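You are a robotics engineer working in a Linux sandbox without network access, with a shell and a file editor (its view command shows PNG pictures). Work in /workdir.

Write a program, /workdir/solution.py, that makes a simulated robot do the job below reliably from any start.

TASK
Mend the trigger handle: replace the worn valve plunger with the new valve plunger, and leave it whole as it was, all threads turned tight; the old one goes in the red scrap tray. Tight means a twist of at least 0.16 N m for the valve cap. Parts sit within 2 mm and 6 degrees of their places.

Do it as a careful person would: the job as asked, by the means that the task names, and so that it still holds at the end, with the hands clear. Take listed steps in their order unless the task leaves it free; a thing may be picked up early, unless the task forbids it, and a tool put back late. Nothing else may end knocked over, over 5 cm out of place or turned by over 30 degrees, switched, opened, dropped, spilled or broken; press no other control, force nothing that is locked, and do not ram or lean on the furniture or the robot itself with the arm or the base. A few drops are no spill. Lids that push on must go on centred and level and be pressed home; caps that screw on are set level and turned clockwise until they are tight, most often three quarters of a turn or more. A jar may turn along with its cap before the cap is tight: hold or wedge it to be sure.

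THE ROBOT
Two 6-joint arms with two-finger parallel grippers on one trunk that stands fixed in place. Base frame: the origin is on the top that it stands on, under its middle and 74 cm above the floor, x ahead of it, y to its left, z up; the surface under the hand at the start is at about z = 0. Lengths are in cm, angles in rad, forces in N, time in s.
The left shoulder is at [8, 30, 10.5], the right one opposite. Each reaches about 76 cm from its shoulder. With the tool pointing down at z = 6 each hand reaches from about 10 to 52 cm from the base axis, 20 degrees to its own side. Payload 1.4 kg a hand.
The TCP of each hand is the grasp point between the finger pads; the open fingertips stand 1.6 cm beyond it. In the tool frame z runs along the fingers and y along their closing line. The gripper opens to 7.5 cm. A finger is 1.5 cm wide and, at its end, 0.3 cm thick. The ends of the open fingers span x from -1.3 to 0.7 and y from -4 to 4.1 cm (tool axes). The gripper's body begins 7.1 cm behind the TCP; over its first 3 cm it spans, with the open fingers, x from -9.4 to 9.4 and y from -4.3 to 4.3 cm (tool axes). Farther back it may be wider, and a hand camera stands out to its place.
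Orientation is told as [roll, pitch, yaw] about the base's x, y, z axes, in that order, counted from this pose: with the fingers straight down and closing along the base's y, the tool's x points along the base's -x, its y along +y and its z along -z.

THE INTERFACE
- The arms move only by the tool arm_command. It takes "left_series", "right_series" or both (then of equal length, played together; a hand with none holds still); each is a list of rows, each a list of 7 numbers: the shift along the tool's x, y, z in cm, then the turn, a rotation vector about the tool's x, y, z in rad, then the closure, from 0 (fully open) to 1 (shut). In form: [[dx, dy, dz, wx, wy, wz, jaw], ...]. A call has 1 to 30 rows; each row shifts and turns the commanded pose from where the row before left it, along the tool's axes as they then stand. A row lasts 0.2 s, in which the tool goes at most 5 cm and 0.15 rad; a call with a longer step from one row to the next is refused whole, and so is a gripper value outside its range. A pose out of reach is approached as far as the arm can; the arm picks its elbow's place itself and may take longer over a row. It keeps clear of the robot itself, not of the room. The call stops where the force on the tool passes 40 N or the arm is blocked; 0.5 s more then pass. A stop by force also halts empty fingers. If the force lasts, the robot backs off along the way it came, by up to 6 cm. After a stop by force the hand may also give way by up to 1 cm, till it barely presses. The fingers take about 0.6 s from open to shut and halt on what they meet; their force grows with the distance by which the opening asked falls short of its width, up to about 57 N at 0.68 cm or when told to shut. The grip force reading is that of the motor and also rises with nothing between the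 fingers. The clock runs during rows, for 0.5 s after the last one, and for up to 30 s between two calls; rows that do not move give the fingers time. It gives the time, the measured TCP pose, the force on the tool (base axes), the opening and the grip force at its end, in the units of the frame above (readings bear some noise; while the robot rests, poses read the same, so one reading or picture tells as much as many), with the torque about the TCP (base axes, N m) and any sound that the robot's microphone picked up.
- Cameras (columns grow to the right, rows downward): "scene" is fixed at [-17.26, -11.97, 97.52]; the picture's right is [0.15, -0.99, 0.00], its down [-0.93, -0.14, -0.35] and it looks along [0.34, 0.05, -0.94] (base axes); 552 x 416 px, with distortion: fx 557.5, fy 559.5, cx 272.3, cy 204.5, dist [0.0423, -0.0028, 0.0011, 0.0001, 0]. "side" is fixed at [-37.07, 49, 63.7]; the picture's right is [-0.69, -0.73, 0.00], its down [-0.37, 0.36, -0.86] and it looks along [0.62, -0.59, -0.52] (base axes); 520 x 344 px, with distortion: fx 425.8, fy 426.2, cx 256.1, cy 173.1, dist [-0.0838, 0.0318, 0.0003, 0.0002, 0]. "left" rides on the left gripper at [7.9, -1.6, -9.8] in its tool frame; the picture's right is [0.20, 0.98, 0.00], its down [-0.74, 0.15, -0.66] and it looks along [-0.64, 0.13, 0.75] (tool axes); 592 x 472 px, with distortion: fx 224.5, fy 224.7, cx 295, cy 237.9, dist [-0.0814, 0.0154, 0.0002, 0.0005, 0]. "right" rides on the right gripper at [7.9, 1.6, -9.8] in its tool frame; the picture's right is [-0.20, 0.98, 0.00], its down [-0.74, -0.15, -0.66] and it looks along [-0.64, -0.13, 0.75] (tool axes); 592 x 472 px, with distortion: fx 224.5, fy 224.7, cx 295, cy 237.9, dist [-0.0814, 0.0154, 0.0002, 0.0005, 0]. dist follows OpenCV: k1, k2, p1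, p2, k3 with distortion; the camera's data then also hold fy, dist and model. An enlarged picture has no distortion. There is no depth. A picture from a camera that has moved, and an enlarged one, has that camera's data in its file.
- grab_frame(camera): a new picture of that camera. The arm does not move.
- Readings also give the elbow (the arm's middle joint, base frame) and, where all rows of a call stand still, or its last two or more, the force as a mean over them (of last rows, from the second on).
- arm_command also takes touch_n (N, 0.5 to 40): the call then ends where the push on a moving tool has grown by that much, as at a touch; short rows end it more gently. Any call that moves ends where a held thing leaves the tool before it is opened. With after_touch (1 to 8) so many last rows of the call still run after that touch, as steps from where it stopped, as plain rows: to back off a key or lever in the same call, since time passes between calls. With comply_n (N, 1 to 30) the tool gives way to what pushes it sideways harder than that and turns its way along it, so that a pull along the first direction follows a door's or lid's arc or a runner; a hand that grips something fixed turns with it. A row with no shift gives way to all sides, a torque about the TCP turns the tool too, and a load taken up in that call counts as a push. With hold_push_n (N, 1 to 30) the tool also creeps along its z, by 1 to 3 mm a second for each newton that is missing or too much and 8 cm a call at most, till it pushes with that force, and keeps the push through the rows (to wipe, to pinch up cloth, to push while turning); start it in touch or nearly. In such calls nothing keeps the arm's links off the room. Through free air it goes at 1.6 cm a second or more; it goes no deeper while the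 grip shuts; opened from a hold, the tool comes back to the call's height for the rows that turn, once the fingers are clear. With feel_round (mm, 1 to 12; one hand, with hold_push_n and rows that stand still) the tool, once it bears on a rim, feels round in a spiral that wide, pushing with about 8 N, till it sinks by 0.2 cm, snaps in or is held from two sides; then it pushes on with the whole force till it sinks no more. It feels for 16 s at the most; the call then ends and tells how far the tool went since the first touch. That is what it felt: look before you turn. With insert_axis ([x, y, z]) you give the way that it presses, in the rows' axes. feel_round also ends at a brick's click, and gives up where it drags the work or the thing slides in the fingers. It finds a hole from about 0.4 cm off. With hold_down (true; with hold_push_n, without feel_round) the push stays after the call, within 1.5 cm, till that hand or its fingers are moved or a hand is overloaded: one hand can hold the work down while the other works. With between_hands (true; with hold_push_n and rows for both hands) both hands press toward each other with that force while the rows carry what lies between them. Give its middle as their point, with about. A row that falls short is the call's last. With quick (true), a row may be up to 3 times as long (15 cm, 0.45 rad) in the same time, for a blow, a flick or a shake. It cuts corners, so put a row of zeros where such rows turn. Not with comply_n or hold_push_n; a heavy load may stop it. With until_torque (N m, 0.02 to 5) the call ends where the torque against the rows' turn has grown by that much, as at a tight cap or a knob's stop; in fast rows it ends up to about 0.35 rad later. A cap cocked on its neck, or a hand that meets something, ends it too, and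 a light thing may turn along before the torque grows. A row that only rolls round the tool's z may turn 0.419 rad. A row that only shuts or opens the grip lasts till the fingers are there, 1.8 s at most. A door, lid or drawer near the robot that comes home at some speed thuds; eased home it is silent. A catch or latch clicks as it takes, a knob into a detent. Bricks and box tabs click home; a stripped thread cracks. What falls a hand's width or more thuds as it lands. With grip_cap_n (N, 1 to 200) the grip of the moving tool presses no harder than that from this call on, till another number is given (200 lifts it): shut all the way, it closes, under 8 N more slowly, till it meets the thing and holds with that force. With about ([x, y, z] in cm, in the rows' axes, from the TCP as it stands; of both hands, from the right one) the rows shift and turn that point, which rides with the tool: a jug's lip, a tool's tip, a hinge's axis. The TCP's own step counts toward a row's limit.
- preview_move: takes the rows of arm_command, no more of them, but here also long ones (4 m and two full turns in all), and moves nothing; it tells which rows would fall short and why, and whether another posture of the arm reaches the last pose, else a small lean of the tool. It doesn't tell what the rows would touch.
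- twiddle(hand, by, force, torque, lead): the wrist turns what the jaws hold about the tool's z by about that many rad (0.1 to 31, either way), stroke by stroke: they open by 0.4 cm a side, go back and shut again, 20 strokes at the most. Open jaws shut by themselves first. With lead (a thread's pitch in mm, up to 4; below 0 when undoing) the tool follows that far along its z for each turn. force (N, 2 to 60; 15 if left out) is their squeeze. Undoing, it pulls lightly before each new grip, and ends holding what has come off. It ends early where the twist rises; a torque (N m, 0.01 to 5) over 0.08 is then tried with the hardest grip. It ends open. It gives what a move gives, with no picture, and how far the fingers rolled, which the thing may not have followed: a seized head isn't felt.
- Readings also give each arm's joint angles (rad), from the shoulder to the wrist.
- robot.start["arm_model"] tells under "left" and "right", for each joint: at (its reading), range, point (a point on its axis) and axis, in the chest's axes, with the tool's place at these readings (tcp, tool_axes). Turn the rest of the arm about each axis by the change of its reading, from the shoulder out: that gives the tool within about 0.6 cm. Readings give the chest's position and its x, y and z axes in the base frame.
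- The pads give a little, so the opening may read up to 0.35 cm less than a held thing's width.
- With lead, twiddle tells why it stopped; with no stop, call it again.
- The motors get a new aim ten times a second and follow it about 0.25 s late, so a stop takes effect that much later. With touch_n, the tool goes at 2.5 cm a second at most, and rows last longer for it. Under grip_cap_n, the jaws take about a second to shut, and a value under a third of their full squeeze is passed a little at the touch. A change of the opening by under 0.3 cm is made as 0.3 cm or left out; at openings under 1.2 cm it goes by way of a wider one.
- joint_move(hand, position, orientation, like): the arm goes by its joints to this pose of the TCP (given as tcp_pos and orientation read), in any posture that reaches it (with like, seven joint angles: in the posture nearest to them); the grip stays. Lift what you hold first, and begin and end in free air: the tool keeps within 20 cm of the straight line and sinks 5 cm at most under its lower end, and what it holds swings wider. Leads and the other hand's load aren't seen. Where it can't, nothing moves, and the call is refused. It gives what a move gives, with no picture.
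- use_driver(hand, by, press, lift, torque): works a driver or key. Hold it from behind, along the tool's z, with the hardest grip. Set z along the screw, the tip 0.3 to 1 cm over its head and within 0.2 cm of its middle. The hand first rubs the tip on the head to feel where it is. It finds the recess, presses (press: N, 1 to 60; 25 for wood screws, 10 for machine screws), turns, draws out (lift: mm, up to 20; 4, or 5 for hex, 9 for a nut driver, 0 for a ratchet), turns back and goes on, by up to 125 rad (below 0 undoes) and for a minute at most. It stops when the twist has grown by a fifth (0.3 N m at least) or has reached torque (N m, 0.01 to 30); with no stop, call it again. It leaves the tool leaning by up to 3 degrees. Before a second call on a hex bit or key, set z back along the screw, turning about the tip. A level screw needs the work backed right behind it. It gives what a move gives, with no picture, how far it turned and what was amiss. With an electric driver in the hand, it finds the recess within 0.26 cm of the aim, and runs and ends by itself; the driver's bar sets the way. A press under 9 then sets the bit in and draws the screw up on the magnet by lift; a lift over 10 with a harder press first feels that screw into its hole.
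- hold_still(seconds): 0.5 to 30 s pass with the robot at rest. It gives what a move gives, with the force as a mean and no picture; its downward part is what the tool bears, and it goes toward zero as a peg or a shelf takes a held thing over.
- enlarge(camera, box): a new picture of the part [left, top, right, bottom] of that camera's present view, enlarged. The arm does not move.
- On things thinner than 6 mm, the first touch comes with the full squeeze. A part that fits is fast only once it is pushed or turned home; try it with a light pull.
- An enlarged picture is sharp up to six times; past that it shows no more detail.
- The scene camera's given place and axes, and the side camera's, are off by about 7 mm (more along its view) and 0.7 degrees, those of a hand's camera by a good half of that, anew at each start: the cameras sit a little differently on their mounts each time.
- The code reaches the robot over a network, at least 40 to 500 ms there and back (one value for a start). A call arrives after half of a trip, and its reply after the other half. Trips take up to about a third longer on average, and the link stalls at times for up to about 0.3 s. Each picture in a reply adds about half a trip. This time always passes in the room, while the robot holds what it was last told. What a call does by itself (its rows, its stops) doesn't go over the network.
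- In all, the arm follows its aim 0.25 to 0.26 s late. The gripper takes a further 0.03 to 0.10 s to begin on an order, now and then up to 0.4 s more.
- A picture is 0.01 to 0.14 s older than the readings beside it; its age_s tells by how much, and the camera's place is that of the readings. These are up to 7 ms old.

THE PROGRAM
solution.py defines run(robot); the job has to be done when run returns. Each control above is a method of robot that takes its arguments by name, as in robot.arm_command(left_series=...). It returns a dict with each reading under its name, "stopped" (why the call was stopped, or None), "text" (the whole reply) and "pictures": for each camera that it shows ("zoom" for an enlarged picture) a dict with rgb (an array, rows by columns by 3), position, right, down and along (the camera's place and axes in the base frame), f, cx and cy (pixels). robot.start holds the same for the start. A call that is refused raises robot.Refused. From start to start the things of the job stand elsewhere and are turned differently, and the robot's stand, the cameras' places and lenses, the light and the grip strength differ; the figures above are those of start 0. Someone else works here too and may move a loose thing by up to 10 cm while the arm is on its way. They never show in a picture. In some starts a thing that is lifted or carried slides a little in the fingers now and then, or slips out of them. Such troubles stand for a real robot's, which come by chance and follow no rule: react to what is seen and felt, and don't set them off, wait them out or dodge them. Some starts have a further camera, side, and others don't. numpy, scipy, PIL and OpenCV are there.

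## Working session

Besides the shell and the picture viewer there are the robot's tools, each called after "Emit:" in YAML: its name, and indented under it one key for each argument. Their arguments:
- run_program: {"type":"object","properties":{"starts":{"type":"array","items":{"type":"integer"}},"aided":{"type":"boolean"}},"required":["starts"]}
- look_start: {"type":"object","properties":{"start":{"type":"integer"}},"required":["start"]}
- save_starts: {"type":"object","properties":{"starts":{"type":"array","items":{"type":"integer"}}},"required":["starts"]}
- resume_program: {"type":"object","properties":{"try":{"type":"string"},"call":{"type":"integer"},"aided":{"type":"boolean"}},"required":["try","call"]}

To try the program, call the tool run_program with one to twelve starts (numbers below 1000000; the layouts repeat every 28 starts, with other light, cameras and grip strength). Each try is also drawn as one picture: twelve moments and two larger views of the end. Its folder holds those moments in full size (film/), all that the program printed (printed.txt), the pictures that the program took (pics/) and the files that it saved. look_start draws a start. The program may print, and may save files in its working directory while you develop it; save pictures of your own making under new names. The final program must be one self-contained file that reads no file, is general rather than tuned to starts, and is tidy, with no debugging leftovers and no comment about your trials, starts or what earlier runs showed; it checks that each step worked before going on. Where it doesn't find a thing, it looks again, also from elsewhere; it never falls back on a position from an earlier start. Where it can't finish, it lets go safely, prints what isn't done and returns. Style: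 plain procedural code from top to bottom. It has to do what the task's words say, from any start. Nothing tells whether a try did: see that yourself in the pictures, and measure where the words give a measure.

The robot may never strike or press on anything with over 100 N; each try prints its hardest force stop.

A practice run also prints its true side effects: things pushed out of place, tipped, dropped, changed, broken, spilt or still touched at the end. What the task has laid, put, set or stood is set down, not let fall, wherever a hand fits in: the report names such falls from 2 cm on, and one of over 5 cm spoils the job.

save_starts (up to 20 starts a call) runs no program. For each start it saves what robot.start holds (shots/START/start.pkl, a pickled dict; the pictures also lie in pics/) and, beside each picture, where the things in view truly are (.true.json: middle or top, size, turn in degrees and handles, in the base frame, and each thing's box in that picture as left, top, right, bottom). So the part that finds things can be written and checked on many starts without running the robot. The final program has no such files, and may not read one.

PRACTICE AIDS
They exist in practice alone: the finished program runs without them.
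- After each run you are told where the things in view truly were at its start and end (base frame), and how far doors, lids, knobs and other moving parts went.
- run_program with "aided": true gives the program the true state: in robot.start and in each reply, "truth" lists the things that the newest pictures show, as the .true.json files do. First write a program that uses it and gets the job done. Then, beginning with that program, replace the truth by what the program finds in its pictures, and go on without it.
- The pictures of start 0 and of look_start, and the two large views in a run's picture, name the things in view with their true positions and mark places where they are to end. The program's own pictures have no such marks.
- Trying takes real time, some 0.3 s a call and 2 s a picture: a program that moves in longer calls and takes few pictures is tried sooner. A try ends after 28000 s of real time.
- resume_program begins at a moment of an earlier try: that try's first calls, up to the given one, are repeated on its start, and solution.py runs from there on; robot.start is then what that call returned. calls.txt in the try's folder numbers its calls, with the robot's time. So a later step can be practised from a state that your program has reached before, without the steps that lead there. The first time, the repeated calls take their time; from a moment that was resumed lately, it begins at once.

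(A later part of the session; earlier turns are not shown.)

View /workdir/start0/pics/000_scene.png

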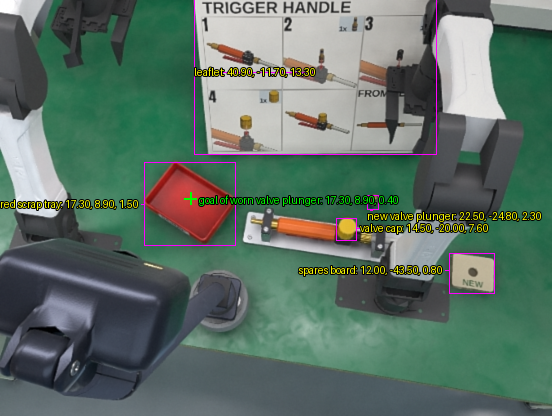

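```bash
cd /workdir; ls runs/011_start13 runs/009_start13; ls /workdir; cat runs/011_start13/printed.txt | cut -c1-220 | head -80
```

```text
runs/009_start13:
calls.txt
film
film.png
log.pkl
pics
printed.txt
solution.py

runs/011_start13:
calls.txt
film
film.png
pics
printed.txt
solution.py
dev
pics
runs
shots
solution.py
src
start0
relax      t 465.4 true [ 39.35 -24.5    9.1 ] [-0.3  0.1 84.2] slack [  2 -20 -10  10   0   2] F [-5.9, -1.9, -3.2] T [0.0, 0.03, -0.04] gap 2.9 32.6  
open       t 466.8 true [ 39.3  -24.49   9.11] [-0.   0.1 84.2] slack [  2 -21  -7   5   1   2] F [-7.6, -2.1, -2.5] T [0.0, -0.05, -0.01] gap 4.9 0.1  
      CAP {'centre': [39.2, -24.4, 8.2], 'yaw': -127.0, 'tilt': 0, 'foot_top_z': [6.6, 9.8]}
up         t 470.1 true [ 39.51 -24.33  13.11] [-0.3  0.1 84.3] slack [  7 -18  -9  12   0  13] F [-8.6, -2.5, -4.4] T [-0.04, -0.12, 0.07] gap 4.9 0.0  
jm         t 471.1 true [ 39.55 -24.35  13.14] [-0.3  0.1 84.3] slack [ 1 -1  2  0  0  1] F [0.5, 0.1, -0.4] T [0.0, 0.03, -0.03] gap 4.9 0.0  
ready 0    t 480.5 true [ 39.35 -24.49   9.38] [-0.2  0.1 83.9] slack [ -4  12 -20   6  -7 -11] F [-8.1, -1.7, -3.2] T [-0.07, -0.07, -0.04] gap 4.9 0.0  
grip       t 483.1 true [ 39.4 -24.5   9.4] [-0.3 -0.  84. ] slack [ -3  14 -20   8  -6  -8] F [-5.6, -1.4, 1.0] T [-0.07, -0.03, -0.04] gap 2.94 8.1  
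turned     t 489.0 true [ 39.49 -24.41   9.42] [  1.1  -0.2 -64.9] slack [ -5 -16  13  -2  -2  15] F [8.4, 0.7, 3.0] T [0.02, 0.13, 0.16] gap 2.94 7.4  
      CAP {'centre': [39.2, -24.4, 8.1], 'yaw': 84.0, 'tilt': 0, 'foot_top_z': [6.5, 9.7]}
      CAP {'centre': [39.2, -24.4, 8.1], 'yaw': 85.0, 'tilt': 0, 'foot_top_z': [6.5, 9.7]}
ready 1    t 501.8 true [ 39.56 -24.36   9.49] [-0.6 -0.2 84.1] slack [  4  14 -16   8   7  15] F [-7.4, -2.5, -3.2] T [0.09, -0.06, 0.04] gap 4.83 0.1  
grip       t 504.4 true [ 39.37 -24.36   9.5 ] [-0.2 -0.2 84. ] slack [  4  14 -16   1   9  13] F [-6.9, -1.7, -0.1] T [0.06, 0.01, 0.06] gap 2.94 11.6  
turned     t 510.4 true [ 39.51 -24.43   9.51] [  1.2  -0.5 -64.6] slack [ -8 -13  18  -5   6  17] F [7.7, 1.4, 3.2] T [-0.1, 0.01, 0.13] gap 2.94 12.0  
      CAP {'centre': [39.2, -24.4, 8.1], 'yaw': -63.0, 'tilt': 0, 'foot_top_z': [6.5, 9.7]}
      CAP {'centre': [39.2, -24.4, 8.1], 'yaw': -64.0, 'tilt': 0, 'foot_top_z': [6.5, 9.7]}
ready 2    t 523.4 true [ 39.46 -24.45   9.42] [-0.4 -0.2 84. ] slack [ 3 18 21  4  3  7] F [-0.4, -0.3, 2.5] T [0.01, -0.1, 0.05] gap 4.85 0.1  
grip       t 525.7 true [ 39.38 -24.43   9.29] [ 0.1 -0.1 83.9] slack [ 3 12 23  0  4  5] F [1.6, -0.1, 3.8] T [0.06, 0.14, 0.03] gap 2.91 9.1  
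turned     t 531.7 true [ 39.51 -24.47   9.31] [  0.9  -0.5 -64.2] slack [ -7 -18  19  -6   5  25] F [7.1, 1.2, 2.7] T [-0.07, -0.11, 0.1] gap 2.93 9.9  
      CAP {'centre': [39.2, -24.4, 8.0], 'yaw': 149.0, 'tilt': 0, 'foot_top_z': [6.4, 9.6]}
      CAP {'centre': [39.2, -24.4, 8.0], 'yaw': 149.0, 'tilt': 0, 'foot_top_z': [6.4, 9.6]}
ready 3    t 544.4 true [ 39.27 -24.48   8.96] [ 0.2  0.  83.8] slack [ -4 -17 -18  12   4 -12] F [-3.3, 1.3, -4.0] T [0.04, -0.08, -0.08] gap 4.83 0.1  
grip       t 547.0 true [ 39.33 -24.5    9.  ] [ 0.1  0.  83.9] slack [ -3 -17 -17  12   3  -9] F [-5.1, -2.0, -1.6] T [-0.05, -0.05, -0.05] gap 2.96 12.4  
turned     t 553.0 true [ 39.52 -24.48   8.97] [  0.3  -0.2 -64.8] slack [ -7 -29  22  -9   2  16] F [7.8, 0.7, 1.9] T [0.07, 0.0, 0.1] gap 2.96 12.8  
      CAP {'centre': [39.2, -24.4, 7.9], 'yaw': 0.0, 'tilt': 0, 'foot_top_z': [6.3, 9.5]}
      CAP {'centre': [39.2, -24.4, 7.9], 'yaw': 0.0, 'tilt': 0, 'foot_top_z': [6.3, 9.5]}
ready 4    t 565.8 true [ 39.49 -24.36   9.31] [-0.6 -0.2 84. ] slack [  1  22 -27  18   0   4] F [-8.4, -1.9, -2.3] T [0.03, -0.07, 0.08] gap 4.86 0.1  
grip       t 568.4 true [ 39.35 -24.39   9.3 ] [-0.1 -0.1 83.9] slack [  1  18 -23   9   1   2] F [-7.4, -2.6, -0.3] T [0.06, -0.15, 0.03] gap 2.94 9.0  
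turned     t 574.6 true [ 39.5  -24.43   9.28] [  1.   -0.4 -64.3] slack [ -8 -18  23 -10   4  23] F [7.7, -0.3, 3.7] T [-0.05, -0.04, 0.13] gap 2.94 9.5  
      CAP {'centre': [39.2, -24.4, 7.8], 'yaw': -147.0, 'tilt': 0, 'foot_top_z': [6.2, 9.4]}
      CAP {'centre': [39.2, -24.4, 7.8], 'yaw': -147.0, 'tilt': 0, 'foot_top_z': [6.2, 9.4]}
ready 5    t 587.4 true [ 39.25 -24.46   8.97] [ 0.  -0.1 83.7] slack [ -5   8 -19  12   8   8] F [-3.5, -2.4, -1.7] T [0.06, -0.04, 0.1] gap 4.83 0.0  
grip       t 589.8 true [ 39.37 -24.48   8.98] [-0.3 -0.  83.4] slack [ -4   7 -17  16   6   3] F [-5.4, -0.3, 0.5] T [-0.01, -0.01, 0.05] gap 2.94 10.9  
turned     t 595.9 true [ 39.5  -24.44   9.01] [  0.7  -0.4 -64.9] slack [ -7 -20  18  -6  -2  13] F [8.7, 1.1, 2.3] T [0.03, -0.01, 0.11] gap 2.94 10.9  
      CAP {'centre': [39.2, -24.4, 7.7], 'yaw': 64.0, 'tilt': 0, 'foot_top_z': [6.1, 9.3]}
      CAP {'centre': [39.2, -24.4, 7.7], 'yaw': 64.0, 'tilt': 0, 'foot_top_z': [6.1, 9.3]}
ready 6    t 607.3 true [ 39.31 -24.42   8.94] [-0.1 -0.1 84. ] slack [ 3  9 -9  5 -2 10] F [-2.4, -0.8, -0.8] T [0.0, 0.0, 0.08] gap 4.85 0.1  
grip       t 609.7 true [ 39.3  -24.42   8.95] [-0.   0.1 83.8] slack [ 2  8 -8  4 -3  5] F [-5.2, -2.0, 0.3] T [0.0, 0.06, 0.08] gap 2.94 10.6  
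turn 0     t 612.1 true [ 39.28 -24.52   8.93] [ 0.2 -0.2 47.1] slack [ -4  13 -24  15  -3  22] F [-7.1, -2.9, -1.4] T [0.11, 0.27, 0.12] gap 2.94 11.0  
      CAP {'centre': [39.2, -24.4, 7.7], 'yaw': 28.0, 'tilt': 0, 'foot_top_z': [6.1, 9.3]}
turn 1     t 614.8 true [ 39.24 -24.49   8.94] [ 0.1 -0.2  9.7] slack [ -6  17 -29  20   9  16] F [-8.1, -0.8, -0.8] T [0.22, 0.0, 0.1] gap 2.94 11.1  
      CAP {'centre': [39.2, -24.4, 7.7], 'yaw': -9.0, 'tilt': 0, 'foot_top_z': [6.1, 9.3]}
turn 2     t 617.6 true [ 39.39 -24.41   8.97] [  0.2  -0.7 -27.5] slack [ -9 -19  11  -3   4  14] F [6.5, 0.3, 3.2] T [0.13, -0.13, 0.11] gap 2.94 10.8  
      CAP {'centre': [39.2, -24.4, 7.7], 'yaw': -46.0, 'tilt': 0, 'foot_top_z': [6.1, 9.3]}
turn 3     t 620.4 true [ 39.47 -24.34   8.98] [  0.7  -0.1 -64.4] slack [ -9 -23  16  -4  -4  21] F [7.1, 1.9, 2.0] T [-0.14, -0.11, 0.11] gap 2.94 10.7  
      CAP {'centre': [39.2, -24.4, 7.6], 'yaw': -83.0, 'tilt': 0, 'foot_top_z': [6.0, 9.2]}
      CAP {'centre': [39.2, -24.4, 7.6], 'yaw': -83.0, 'tilt': 0, 'foot_top_z': [6.0, 9.2]}
ready 7    t 633.5 true [ 39.32 -24.39   9.16] [-0.4 -0.2 84.2] slack [ 2 13  5 -4  5 12] F [-0.3, -0.2, 0.5] T [0.02, -0.02, 0.1] gap 4.85 0.2  
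grip       t 635.8 true [ 39.33 -24.36   9.15] [-0.5 -0.2 83.9] slack [ 1 13  4 -2  4  6] F [-0.5, -0.9, 1.6] T [0.1, -0.11, 0.07] gap 2.93 9.7  
turn 0     t 638.2 true [ 39.34 -24.49   9.17] [-0.2 -0.2 48.3] slack [ -9  17 -20  12   3  37] F [-7.5, -0.2, -3.9] T [-0.02, 0.16, 0.3] gap 2.93 9.9  
      CAP {'centre': [39.2, -24.4, 7.6], 'yaw': -116.0, 'tilt': 0, 'foot_top_z': [6.0, 9.2]}
turn 1     t 641.0 true [ 40.12 -24.33   9.27] [ 0.5 -2.3 10.7] slack [ -5  16 -10  36   5  35] F [-7.8, -1.4, -4.4] T [0.11, 0.07, 0.28] gap 2.9 7.6  
      CAP {'centre': [39.2, -24.4, 7.6], 'yaw': -117.0, 'tilt': 0, 'foot_top_z': [6.0, 9.2]}
turn 2     t 643.7 true [ 40.8  -25.03   9.32] [  1.1  -4.1 -28.2] slack [  3 -13  25  36 -16  15] F [10.4, -0.6, 5.2] T [0.02, 0.12, 0.17] gap 2.1 8.2  
      CAP {'centre': [39.2, -24.4, 7.6], 'yaw': -117.0, 'tilt': 0, 'foot_top_z': [6.0, 9.2]}
STOP stopped in row 6 (right hand): the held thing left the tool; the commanded pose is now the measured one
turn 3     t 646.5 true [ 40.65 -26.05   9.39] [  2.1  -4.5 -59.8] slack [0 0 0 0 0 0] F [-0.2, 0.0, -0.8] T [-0.02, -0.01, 0.01] gap 0.0 3.3 stopped in row 6 (right hand): the held thing left the tool; the commanded pos
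      CAP {'centre': [39.2, -24.4, 7.6], 'yaw': -117.0, 'tilt': 0, 'foot_top_z': [6.0, 9.2]}
      CAP {'centre': [39.2, -24.4, 7.6], 'yaw': -117.0, 'tilt': 0, 'foot_top_z': [6.0, 9.2]}
ready 8    t 659.3 true [ 39.44 -24.36   9.07] [-0.3 -0.1 84.2] slack [ 0 18 19 -6 -1 15] F [0.4, -0.8, 3.1] T [-0.03, -0.06, 0.09] gap 4.9 0.1  
grip       t 661.7 true [ 39.35 -24.39   8.93] [-0.1 -0.1 84.1] slack [ 1 16 16 -5  0 14] F [1.8, 0.6, 5.5] T [0.06, 0.1, 0.04] gap 2.96 8.5  
turn 0     t 664.1 true [ 39.28 -24.55   9.01] [ 0.2  0.1 48.6] slack [ -6  12 -21   9   5  45] F [-7.5, -1.8, -4.2] T [0.08, 0.06, 0.27] gap 2.94 7.2  
      CAP {'centre': [39.2, -24.4, 7.6], 'yaw': -118.0, 'tilt': 0, 'foot_top_z': [6.0, 9.2]}
turn 1     t 666.8 true [ 38.71 -24.61   9.05] [ 0.   0.9 11.3] slack [ -9  18 -30  -2   6  41] F [-8.0, -1.2, -3.5] T [0.15, 0.0, 0.23] gap 2.94 11.6  
      CAP {'centre': [39.2, -24.4, 7.6], 'yaw': -118.0, 'tilt': 0, 'foot_top_z': [6.0, 9.2]}
turn 2     t 669.6 true [ 38.67 -24.13   9.1 ] [  0.4   1.3 -25.7] slack [-12 -21  13 -31  23  43] F [8.4, 2.6, 3.3] T [-0.03, 0.05, 0.22] gap 2.93 10.9  
      CAP {'centre': [39.2, -24.4, 7.6], 'yaw': -118.0, 'tilt': 0, 'foot_top_z': [6.0, 9.2]}
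turn 3     t 672.3 true [ 39.09 -23.69   9.13] [  0.6   1.2 -62.2] slack [-19 -27  23 -19  31  48] F [8.2, 3.6, 1.7] T [-0.11, -0.11, 0.32] gap 2.91 10.4  
      CAP {'centre': [39.2, -24.4, 7.6], 'yaw': -118.0, 'tilt': 0, 'foot_top_z': [6.0, 9.2]}
      CAP {'centre': [39.2, -24.4, 7.6], 'yaw': -118.0, 'tilt': 0, 'foot_top_z': [6.0, 9.2]}
ready 9    t 685.3 true [ 39.31 -24.42   8.72] [ 0.4 -0.  84.1] slack [ -5  15  15 -14  17  16] F [-0.5, 0.6, 2.3] T [0.08, 0.06, 0.05] gap 4.91 0.0  
grip       t 687.7 true [ 39.42 -24.43   8.7 ] [ 0.1 -0.1 84.1] slack [-4 15 14 -9 16 16] F [0.9, 0.9, 4.1] T [0.02, 0.08, 0.03] gap 2.98 8.3  
turn 0     t 690.0 true [ 39.3  -24.45   8.88] [-0.1 -0.3 48.4] slack [ -8  17 -32  23   9  39] F [-8.7, -0.7, -4.7] T [0.03, 0.1, 0.23] gap 2.94 7.1  
      CAP {'centre': [39.2, -24.4, 7.6], 'yaw': -118.0, 'tilt': 0, 'foot_top_z': [6.0, 9.2]}
turn 1     t 692.8 true [ 38.87 -24.56   8.94] [-0.   0.9 11. ] slack [ -9  13 -27   2   6  36] F [-9.3, -1.8, -4.4] T [0.16, 0.05, 0.22] gap 2.94 11.7  
      CAP {'centre': [39.2, -24.4, 7.6], 'yaw': -118.0, 'tilt': 0, 'foot_top_z': [6.0, 9.2]}
turn 2     t 695.5 true [ 39.42 -24.43   8.94] [  0.5  -0.4 -25.6] slack [ -9 -24  17  -5   8  47] F [8.6, 1.2, 2.8] T [0.1, 0.0, 0.3] gap 2.94 12.6  
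      CAP {'centre': [39.2, -24.4, 7.6], 'yaw': -119.0, 'tilt': 0, 'foot_top_z': [6.0, 9.2]}
turn 3     t 698.3 true [ 39.11 -23.72   8.98] [  0.7   1.  -62.2] slack [-20 -26  16 -11  27  47] F [7.3, 2.6, 1.5] T [-0.17, -0.08, 0.31] gap 2.91 10.7  
      CAP {'centre': [39.2, -24.4, 7.6], 'yaw': -119.0, 'tilt': 0, 'foot_top_z': [6.0, 9.2]}
      CAP {'centre': [39.2, -24.4, 7.6], 'yaw': -119.0, 'tilt': 0, 'foot_top_z': [6.0, 9.2]}
```

```bash
cd /workdir; cat runs/009_start13/printed.txt | cut -c1-220 | head -70; cat runs/012_start0/printed.txt | cut -c1-250
```

```text
above      t 330.9 true [ 45.14 -22.94   7.23] [ 0.1  0.7 10.3] slack [ -2 -55  32  -1  16   4] F [4.7, 1.6, -0.8] T [0.09, -0.07, -0.01] gap 3.01 0.1  
at         t 338.9 true [ 44.91 -22.86   4.47] [ 0.1  1.  10.4] slack [  4 -53  31 -13  17   3] F [11.3, 1.1, 1.3] T [0.0, 0.07, 0.01] gap 3.01 0.0  
grip       t 341.5 true [ 44.77 -22.86   4.41] [ 0.1  1.1 10.5] slack [  3 -50  23 -11  16   4] F [10.0, 1.3, 1.0] T [0.07, 0.11, -0.01] gap 0.82 23.6  
over       t 355.2 true [ 39.55 -24.37  11.81] [ 0.1  0.1 26.7] slack [  8 -58  44  15   9  25] F [10.4, 0.4, 3.4] T [0.03, 0.07, 0.08] gap 0.82 23.5  
      {'name': 'new valve plunger', 'centre': [40.1, -24.2, 9.7], 'size': [1.5, 1.5, 4.5], 'yaw': -120.0, 'tilt': 5, 'foot_top_z': [7.4, 12.0]}
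ins        t 357.6 true [ 39.65 -24.32  11.69] [ 0.1 -0.3 26.8] slack [  9 -39  43 -19   9  13] F [5.8, 0.2, 3.5] T [-0.01, 0.09, 0.0] gap 0.82 23.5  
ins        t 359.4 true [ 39.67 -24.33  11.29] [ 0.1 -0.4 26.8] slack [  9 -37  45 -21  10  13] F [9.6, 1.3, 6.5] T [0.02, 0.05, -0.01] gap 0.82 24.4  
ins        t 361.3 true [ 39.63 -24.31  11.24] [-0.2 -1.4 26.8] slack [  9 -19  47 -24  10  13] F [8.0, 1.2, 8.7] T [0.01, 0.03, 0.01] gap 0.82 23.6  
ins        t 363.7 true [ 39.62 -24.32  11.22] [-0.5 -1.9 26.9] slack [  5  -7  59 -37   8  11] F [7.6, 1.3, 13.2] T [0.01, 0.03, 0.02] gap 0.82 23.9  
ins        t 366.7 true [ 39.65 -24.39  11.19] [-0.6 -2.1 26.8] slack [  6  -2  75 -54   7  12] F [5.8, 1.1, 14.0] T [0.0, -0.02, 0.02] gap 0.82 23.5  
ins        t 369.9 true [ 39.59 -24.31  11.13] [-0.8 -2.7 26.9] slack [  7  12  70 -52   5  12] F [5.2, 1.2, 16.6] T [-0.02, -0.02, 0.04] gap 0.82 23.1  
ins        t 373.5 true [ 39.62 -24.5   11.14] [-0.9 -3.2 26.6] slack [  2  21  75 -58  -1   9] F [5.1, 2.7, 17.9] T [-0.06, -0.01, 0.03] gap 0.82 23.1  
      {'name': 'new valve plunger', 'centre': [40.1, -24.2, 9.3], 'size': [1.5, 1.5, 4.5], 'yaw': -120.0, 'tilt': 8, 'foot_top_z': [6.9, 11.7]}
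spr        t 394.3 true [ 23.03 -21.22   2.99] [ 0.3 -0.4 27.1] slack [ 19 -38  -6   2  19  25] F [1.2, 0.6, 0.4] T [0.04, 0.04, 0.04] gap 1.3 10.3  
over       t 406.7 true [ 39.28 -24.49  11.72] [ 0.1  0.3 26.7] slack [  4 -49  -3   8   1  11] F [0.3, -0.2, -2.9] T [-0.03, -0.08, 0.03] gap 1.3 10.2  
      {'name': 'valve spring', 'centre': [39.3, -24.4, 10.0], 'size': [1.4, 1.4, 2.6], 'yaw': 131.0, 'tilt': 1, 'foot_top_z': [8.7, 11.3]}
ins        t 409.0 true [ 39.32 -24.38  11.07] [ 0.   0.3 26.9] slack [  7 -32  23 -14   4  13] F [5.9, 1.8, 3.1] T [0.0, 0.1, 0.01] gap 1.3 10.1  
ins        t 410.4 true [ 39.33 -24.48  10.67] [ 0.1  0.3 26.7] slack [  3 -35  26 -18  -4  14] F [6.3, 1.4, 3.3] T [-0.1, 0.09, -0.04] gap 1.3 10.2  
ins        t 411.9 true [ 39.32 -24.31  10.03] [ 0.   0.3 26.9] slack [  5 -35  29 -20  -2  11] F [6.0, 0.7, 2.0] T [-0.02, 0.07, 0.02] gap 1.3 9.9  
ins        t 413.7 true [ 39.38 -24.55   9.44] [ 0.1  0.2 26.5] slack [ -3 -35  34 -23  -6   4] F [5.8, 1.8, 2.3] T [-0.04, 0.06, -0.02] gap 1.3 9.9  
ins        t 415.3 true [ 39.37 -24.37   9.12] [ 0.1  0.1 26.9] slack [  8 -33  34 -23   1  10] F [6.2, 1.7, 4.1] T [0.02, 0.08, 0.01] gap 1.3 9.8  
      {'name': 'new valve plunger', 'centre': [48.4, -21.6, 0.7], 'size': [1.5, 1.5, 4.5], 'yaw': -74.0, 'tilt': 90, 'foot_top_z': [-0.2, 1.6]}
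      {'name': 'valve spring', 'centre': [39.3, -24.5, 7.5], 'size': [1.4, 1.4, 2.6], 'yaw': 131.0, 'tilt': 0, 'foot_top_z': [6.2, 8.8]}
cap        t 433.2 true [ 28.14 -27.04   2.68] [0.1 0.  7.6] slack [  4 -47   7   6   1  -1] F [1.9, 0.2, -0.7] T [0.0, -0.05, -0.06] gap 2.91 32.7  
over       t 452.9 true [ 39.28 -24.54  10.45] [-0.3 -0.  84. ] slack [ -4   1  49 -39  -8  15] F [3.3, 3.3, 11.4] T [0.02, -0.02, 0.03] gap 2.9 32.3  
      {'name': 'valve cap', 'centre': [39.1, -24.5, 9.3], 'size': [3.0, 3.0, 3.2], 'yaw': -128.0, 'tilt': 1, 'foot_top_z': [7.7, 11.0]}
ins        t 455.6 true [ 39.3  -24.42  10.43] [-0.4 -0.  84.2] slack [  7  16  46 -39  -9  13] F [2.5, 0.5, 12.3] T [0.04, -0.04, 0.08] gap 2.9 31.9  
ins        t 457.8 true [ 39.33 -24.49  10.41] [-0.4  0.1 84.1] slack [  4  17  59 -53 -12  13] F [3.4, 1.0, 15.1] T [0.04, -0.06, 0.07] gap 2.9 32.2  
ins        t 460.4 true [ 39.38 -24.48  10.38] [-0.9  0.  84.1] slack [  7  23  66 -59 -13  12] F [2.3, 1.9, 16.8] T [0.05, -0.08, 0.1] gap 2.9 32.3  
ins        t 463.1 true [ 39.39 -24.32   9.28] [-0.1 -0.1 84.1] slack [  5   8  58 -49  -7  11] F [6.7, 2.6, 14.9] T [-0.03, 0.42, 0.06] gap 2.9 32.3  
      {'name': 'valve cap', 'centre': [39.2, -24.4, 8.2], 'size': [3.0, 3.0, 3.2], 'yaw': -128.0, 'tilt': 0, 'foot_top_z': [6.6, 9.8]}
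[0s c0] {'leaflet': array([ 40.6 , -11.3 ,  -1.41]), 'handle': array([ 14.1 , -20.2 ,  -1.61]), 'tray': array([17.6 ,  9.  ,  1.11])}
[29s c27] n 9 off [-0.27  0.17  3.62  1.37  0.52 -1.5 ] mount [-0.3   0.73  0.06  0.27  0.33  0.46] H [ 13.04 -20.21  -1.61] [1.74 3.34 3.88 1.4  2.48 4.57 1.55 2.19 2.54]
[34s c29] arrive tcp [ 20.89 -25.2    9.  ] tilt [ 0.3 -0.1] slack [-11   4  10 -13 -11  12] F [0.9 1.8 2.5] T [-0.01  0.08  0.07] gap 4.02
[37s c32] settled 0.04 band [[-7.0, -1.0, -17.0, -14.0, -11.0, -17.0], [8.0, 8.0, 10.0, 14.0, 10.0, 12.0]]
[40s c35] arrive tcp [ 20.87 -25.33  11.98] tilt [0.  0.1] slack [  9  10 -19  16  -5 -20] F [-3.1 -2.1 -3.9] T [-0.01 -0.1  -0.04] gap 4.02
[42s c37] settled 0.06 band [[-4.0, -1.0, -19.0, -13.0, -11.0, -19.0], [5.0, 9.0, 11.0, 14.0, 10.0, 14.0]]
[44s c40] arrive tcp [ 20.91 -25.41   7.49] tilt [0.1 0.1] slack [ 10  10  10 -13  -3 -17] F [ 1.5 -0.7  2.8] T [-0.02  0.1  -0.06] gap 4.02
[46s c42] settled 0.04 band [[-6.0, -2.0, -19.0, -12.0, -11.0, -16.0], [9.0, 10.0, 10.0, 13.0, 10.0, 10.0]]
[48s c45] arrive tcp [ 20.89 -25.32   9.83] tilt [-0.5 -0.3] slack [ 10 -14 -19  14   8 -19] F [-0.1 -1.7 -4. ] T [ 0.08 -0.06 -0.08] gap 4.02
[49s c46] settled 0.05 band [[-6.0, -12.0, -19.0, -13.0, -11.0, -18.0], [9.0, 15.0, 10.0, 13.0, 10.0, 11.0]]
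[51s c49] arrive tcp [ 20.87 -25.31   8.08] tilt [0.1 0.1] slack [  8  -9  12 -15  -6 -18] F [3.1 1.1 2.8] T [-0.07  0.04 -0.12] gap 4.02
[51s c49] settled 0.08 band [[-6.0, -10.0, -19.0, -14.0, -11.0, -18.0], [8.0, 13.0, 11.0, 14.0, 10.0, 11.0]]
```

```bash
cd /workdir; tail -50 runs/009_start13/solution.py | cut -c1-260; echo ------; tail -40 runs/008_start13/solution.py | cut -c1-260
```

```text
        if verbose:
            q=qm(A);p1,R1=fk(A.M,q+off);print('  settle',i,'e',np.round((qt-q)*1e3).astype(int),'slack',np.round((qcmd(A)-q)*1e3).astype(int),'dp',np.round(p1-p,2),'dR',np.round(np.degrees(lg(R1@R.T)),1))
        if A.r['stopped']: break
def true_pose(A,off): return fk(A.M,qm(A)+off)
def say(A,r,off):
    A.r=r;p,R=true_pose(A,off)
    print('>>',[l for l in r['text'].split('\n') if not l.startswith(('left_','right_','chest'))],'true',p,np.degrees(Rot.from_matrix(R@R0).as_euler('xyz')),'F',r[A.h+'_wrist_force'],'T',r[A.h+'_torque'],'gap',r[A.h+'_finger_gap'],r[A.h+'_gripper_force'])

def path(A,poses,off,jaw=None,bias=0,**k):
    q=qm(A);s=qcmd(A)-q;qs=[]
    for p,R in poses:
        q1=ik(A.M,np.array(p,float),R,q+off)[0]-off;s=np.clip(s+6*(q1-q),CEN-DB,CEN+DB);q=q1;qs.append(q+s+bias)
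    send(A,qs,jaw,**k)
def line(A,p1,off,R=None,step=.5,**k):
    p,R_=true_pose(A,off);R=R_ if R is None else R;n=int(np.linalg.norm(p1-p)/step)+1
    path(A,[(p+(p1-p)*(i+1)/n,R) for i in range(n)],off,**k)
def grip(A,jaw,**k):
    A.jaw=jaw;A.r=A.robot.arm_command(**{A.h+'_series':[[0,0,0,0,0,0,float(jaw)]]*2},**k)
def st(A,off,tag):
    p,R=true_pose(A,off);r=A.r
    print(tag.ljust(10),'t',r['clock'],'true',np.round(p,2),np.round(np.degrees(Rot.from_matrix(R@R0).as_euler('xyz')),1),'slack',np.round((qcmd(A)-qm(A))*1e3).astype(int),'F',r[A.h+'_wrist_force'],'T',r[A.h+'_torque'],'gap',r[A.h+'_finger_gap'],r[A.h+'_grippe

def move(A,p1,R1,off):
    p,R=true_pose(A,off);w=lg(R1@R.T);p1=np.array(p1,float);n=int(max(np.linalg.norm(p1-p)/2,np.linalg.norm(w)/.1))+1
    path(A,[(p+(p1-p)*(i+1)/n,rv(w*(i+1)/n)@R) for i in range(n)],off)
def tr(A,*names):
    for t in A.robot.grab_frame(camera=A.h)['truth']:
        if any(n in t['name'] for n in names) and 'centre' in t: print('     ',{k:v for k,v in t.items() if k!='box'})
def resync(A,slack):
    A.p,A.R=fk(A.M,qm(A)+np.array(slack)*1e-3)
def run(robot):
    off=np.radians([0.787,0.225,-1.056,0.536,0.662,-4.61]);Z=np.array([0,0,1.])
    A=Arm(robot,'right');M=A.M;C=np.array([39.3,-24.4,0]);A.r=robot.hold_still(seconds=.5);resync(A,[7,-11,0,4,7,8]);A.jaw=1;CEN[2]=8e-3;CEN[3]=-5e-3
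    K=np.array([28.15,-27.1,0.]);S=np.array([23,-21.25,0.]);B=[220,140,380,270];N=np.array([45.2,-22.8,0]);W=np.array([34,-32,0.])
    R=down(M,W,0);move(A,W+13*Z,R,off);move(A,W+6*Z,R,off);line(A,W+5*Z,off,R);grip(A,.6);line(A,W+8*Z,off,R);A.snap(box=[250,140,350,220],tag='worntable');line(A,W+12*Z,off,R,step=1.5)
    move(A,N+13*Z,down(M,N,0,.2),off);R=down(M,N,0);move(A,N+8*Z,R,off);settle(A,N+7.5*Z,R,off,3,verbose=False);st(A,off,'above');A.snap(box=[250,140,350,220],tag='new')
    line(A,N+5*Z,off,R);settle(A,N+4.9*Z,R,off,4,verbose=False);st(A,off,'at');A.snap(box=[250,150,350,230],tag='new2')
    grip(A,1,grip_cap_n=25);st(A,off,'grip');line(A,N+8*Z,off,R);A.snap(box=[250,150,350,230],tag='newheld');move(A,N+13.5*Z,down(M,N,0,.2),off)
    R=down(M,C,0.3);move(A,C+13*Z,R,off);settle(A,C+12.2*Z,R,off,5,verbose=False);st(A,off,'over');tr(A,'new');A.snap(box=[250,150,350,230],tag='newover')
    for z in (11.7,11.2,10.5,9.8,9.2,8.8,8.4): line(A,C+z*Z,off,R,step=.25);st(A,off,'ins')
    tr(A,'new');grip(A,.6);line(A,C+11.5*Z,off,R);A.snap(box=[255,150,335,214],tag='newseated');line(A,C+13*Z,off,R)
    R=down(M,S,0);move(A,S+12*Z,R,off);move(A,S+5*Z,R,off);settle(A,S+2.95*Z,R,off,5,verbose=False);grip(A,1,grip_cap_n=12);st(A,off,'spr');line(A,S+13*Z,off,R,step=1.5)
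    R=down(M,C,0.3);move(A,C+13*Z,R,off);settle(A,C+11.9*Z,R,off,5,verbose=False);st(A,off,'over');tr(A,'spring');A.snap(box=[250,160,350,240],tag='sprover')
    for z in (11.4,10.9,10.2,9.5,9.1): line(A,C+z*Z,off,R,step=.25);st(A,off,'ins')
    grip(A,.35);line(A,C+13*Z,off,R);tr(A,'spring','new')
    R=down(M,K,0);move(A,K+12*Z,R,off);move(A,K+5*Z,R,off);settle(A,K+2.7*Z,R,off,5,verbose=False);grip(A,1,grip_cap_n=35);st(A,off,'cap');line(A,K+13*Z,off,R,step=1.5)
    R=down(M,C,1.3);move(A,C+12.8*Z,R,off);settle(A,C+12*Z,R,off,4,verbose=False);line(A,C+10.3*Z,off,R);settle(A,C+10.1*Z,R,off,4,verbose=False);st(A,off,'over');tr(A,'cap');A.snap(box=B,tag='capover')
    for z in (9.7,9.3,8.9,8.5): line(A,C+z*Z,off,R,step=.25);st(A,off,'ins')
    tr(A,'cap');A.snap(box=B,tag='capon')
    A.save()
------
    for p,R in poses:
        q1=ik(A.M,np.array(p,float),R,q+off)[0]-off;s=np.clip(s+6*(q1-q),CEN-DB,CEN+DB);q=q1;qs.append(q+s+bias)
    send(A,qs,jaw,**k)
def line(A,p1,off,R=None,step=.5,**k):
    p,R_=true_pose(A,off);R=R_ if R is None else R;n=int(np.linalg.norm(p1-p)/step)+1
    path(A,[(p+(p1-p)*(i+1)/n,R) for i in range(n)],off,**k)
def grip(A,jaw,**k):
    A.jaw=jaw;A.r=A.robot.arm_command(**{A.h+'_series':[[0,0,0,0,0,0,float(jaw)]]*2},**k)
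def st(A,off,tag):
    p,R=true_pose(A,off);r=A.r
    print(tag.ljust(10),'t',r['clock'],'true',np.round(p,2),np.round(np.degrees(Rot.from_matrix(R@R0).as_euler('xyz')),1),'slack',np.round((qcmd(A)-qm(A))*1e3).astype(int),'F',r[A.h+'_wrist_force'],'T',r[A.h+'_torque'],'gap',r[A.h+'_finger_gap'],r[A.h+'_grippe

def move(A,p1,R1,off):
    p,R=true_pose(A,off);w=lg(R1@R.T);p1=np.array(p1,float);n=int(max(np.linalg.norm(p1-p)/2,np.linalg.norm(w)/.1))+1
    path(A,[(p+(p1-p)*(i+1)/n,rv(w*(i+1)/n)@R) for i in range(n)],off)
def tr(A,*names):
    for t in A.robot.grab_frame(camera=A.h)['truth']:
        if any(n in t['name'] for n in names) and 'centre' in t: print('     ',{k:v for k,v in t.items() if k!='box'})
def resync(A,slack):
    A.p,A.R=fk(A.M,qm(A)+np.array(slack)*1e-3)
def run(robot):
    off=np.radians([0.787,0.225,-1.056,0.536,0.662,-4.61]);Z=np.array([0,0,1.])
    A=Arm(robot,'right');M=A.M;C=np.array([39.2,-24.4,0]);A.r=robot.hold_still(seconds=.5);resync(A,[10,-28,-18,19,6,21]);A.jaw=1
    K=np.array([28,-27,0.]);S=np.array([23,-21,0.]);B=[220,140,380,270]
    R=down(M,K,0);move(A,K+13*Z,R,off);move(A,K+3*Z,R,off);settle(A,K+2.6*Z,R,off,3,verbose=False);A.snap(box=B)
    for z in (2.2,1.9,1.6): line(A,K+z*Z,off,R);st(A,off,'capdown')
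    grip(A,.3);line(A,K+7*Z,off,R);A.snap(box=B,tag='cap');line(A,K+12*Z,off,R,step=1.5)
    R=down(M,C,0.4);move(A,C+12*Z,R,off);settle(A,C+11.5*Z,R,off,3,verbose=False);tr(A,'valve');A.snap(box=[255,150,335,214],tag='spring')
    settle(A,C+9.1*Z,R,off,5,verbose=False);st(A,off,'atspring');A.snap(box=[250,170,350,250])
    grip(A,1,grip_cap_n=12);st(A,off,'grip');A.snap(box=[250,170,350,250])
    line(A,C+10.1*Z,off,R);st(A,off,'lift');line(A,C+12.5*Z,off,R);st(A,off,'lift');tr(A,'valve');A.snap(box=[250,160,350,240],tag='springheld')
    R2=down(M,S,0);move(A,S+12.5*Z,R2,off);move(A,S+4*Z,R2,off);settle(A,S+3.4*Z,R2,off,3,verbose=False)
    for z in (3.1,2.8,2.6): line(A,S+z*Z,off,R2);st(A,off,'sprdown')
    grip(A,.6);line(A,S+6*Z,off,R2);tr(A,'spring');A.snap(box=[255,160,335,224],tag='springtable');line(A,S+12*Z,off,R2,step=1.5)
    move(A,C+12*Z,R,off);settle(A,C+11.5*Z,R,off,3,verbose=False);A.snap(box=[255,150,335,214],tag='worn')
    settle(A,C+8.9*Z,R,off,5,verbose=False);st(A,off,'atworn')
    grip(A,1,grip_cap_n=30);st(A,off,'grip');A.snap(box=[250,170,350,250])
    for z in (9.5,10.2,11,12,13): line(A,C+z*Z,off,R);st(A,off,'pull')
    tr(A,'valve');A.snap(box=[250,150,350,230],tag='wornheld');A.zoom('side',C+[0,0,8],9)
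    A.save()
```

```bash
cd /workdir; ls runs/008_start13/pics runs/009_start13/pics | grep -v json | tr '\n' ' '; cat dev/mont.py; python dev/mont.py dev/m.png 4 $(ls runs/008_start13/pics/*zoom*.png | tail -9) $(ls runs/009_start13/pics/*zoom*.png | tail -9)
```

```text
runs/008_start13/pics: 118_zoom.png 126_zoom.png 133_zoom.png 139_right.png 141_zoom.png 147_zoom.png 149_zoom.png 153_right.png 154_zoom.png 166_right.png 167_zoom.png 174_zoom.png 181_zoom.png 188_right.png 189_zoom.png  runs/009_start13/pics: 190_zoom.png 198_zoom.png 205_zoom.png 212_zoom.png 215_zoom.png 223_right.png 225_zoom.png 233_right.png 237_zoom.png 255_right.png 256_zoom.png 265_right.png 286_right.png 287_zoom.png 292_right.png 293_zoom.png import sys,cv2,numpy as np
out=sys.argv[1]; cols=int(sys.argv[2]); fs=sys.argv[3:]
ims=[cv2.imread(f) for f in fs]
w=max(i.shape[1] for i in ims); h=max(i.shape[0] for i in ims)
T=[]
for f,i in zip(fs,ims):
    t=np.zeros((h,w,3),np.uint8); t[:i.shape[0],:i.shape[1]]=i
    cv2.putText(t,'/'.join(f.split('/')[-3:]).replace('/pics/',' ').replace('.png',''),(3,14),0,0.45,(0,255,255),1)
    T.append(t)
while len(T)%cols: T.append(np.zeros((h,w,3),np.uint8))
cv2.imwrite(out,np.vstack([np.hstack(T[i:i+cols]) for i in range(0,len(T),cols)]))
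```

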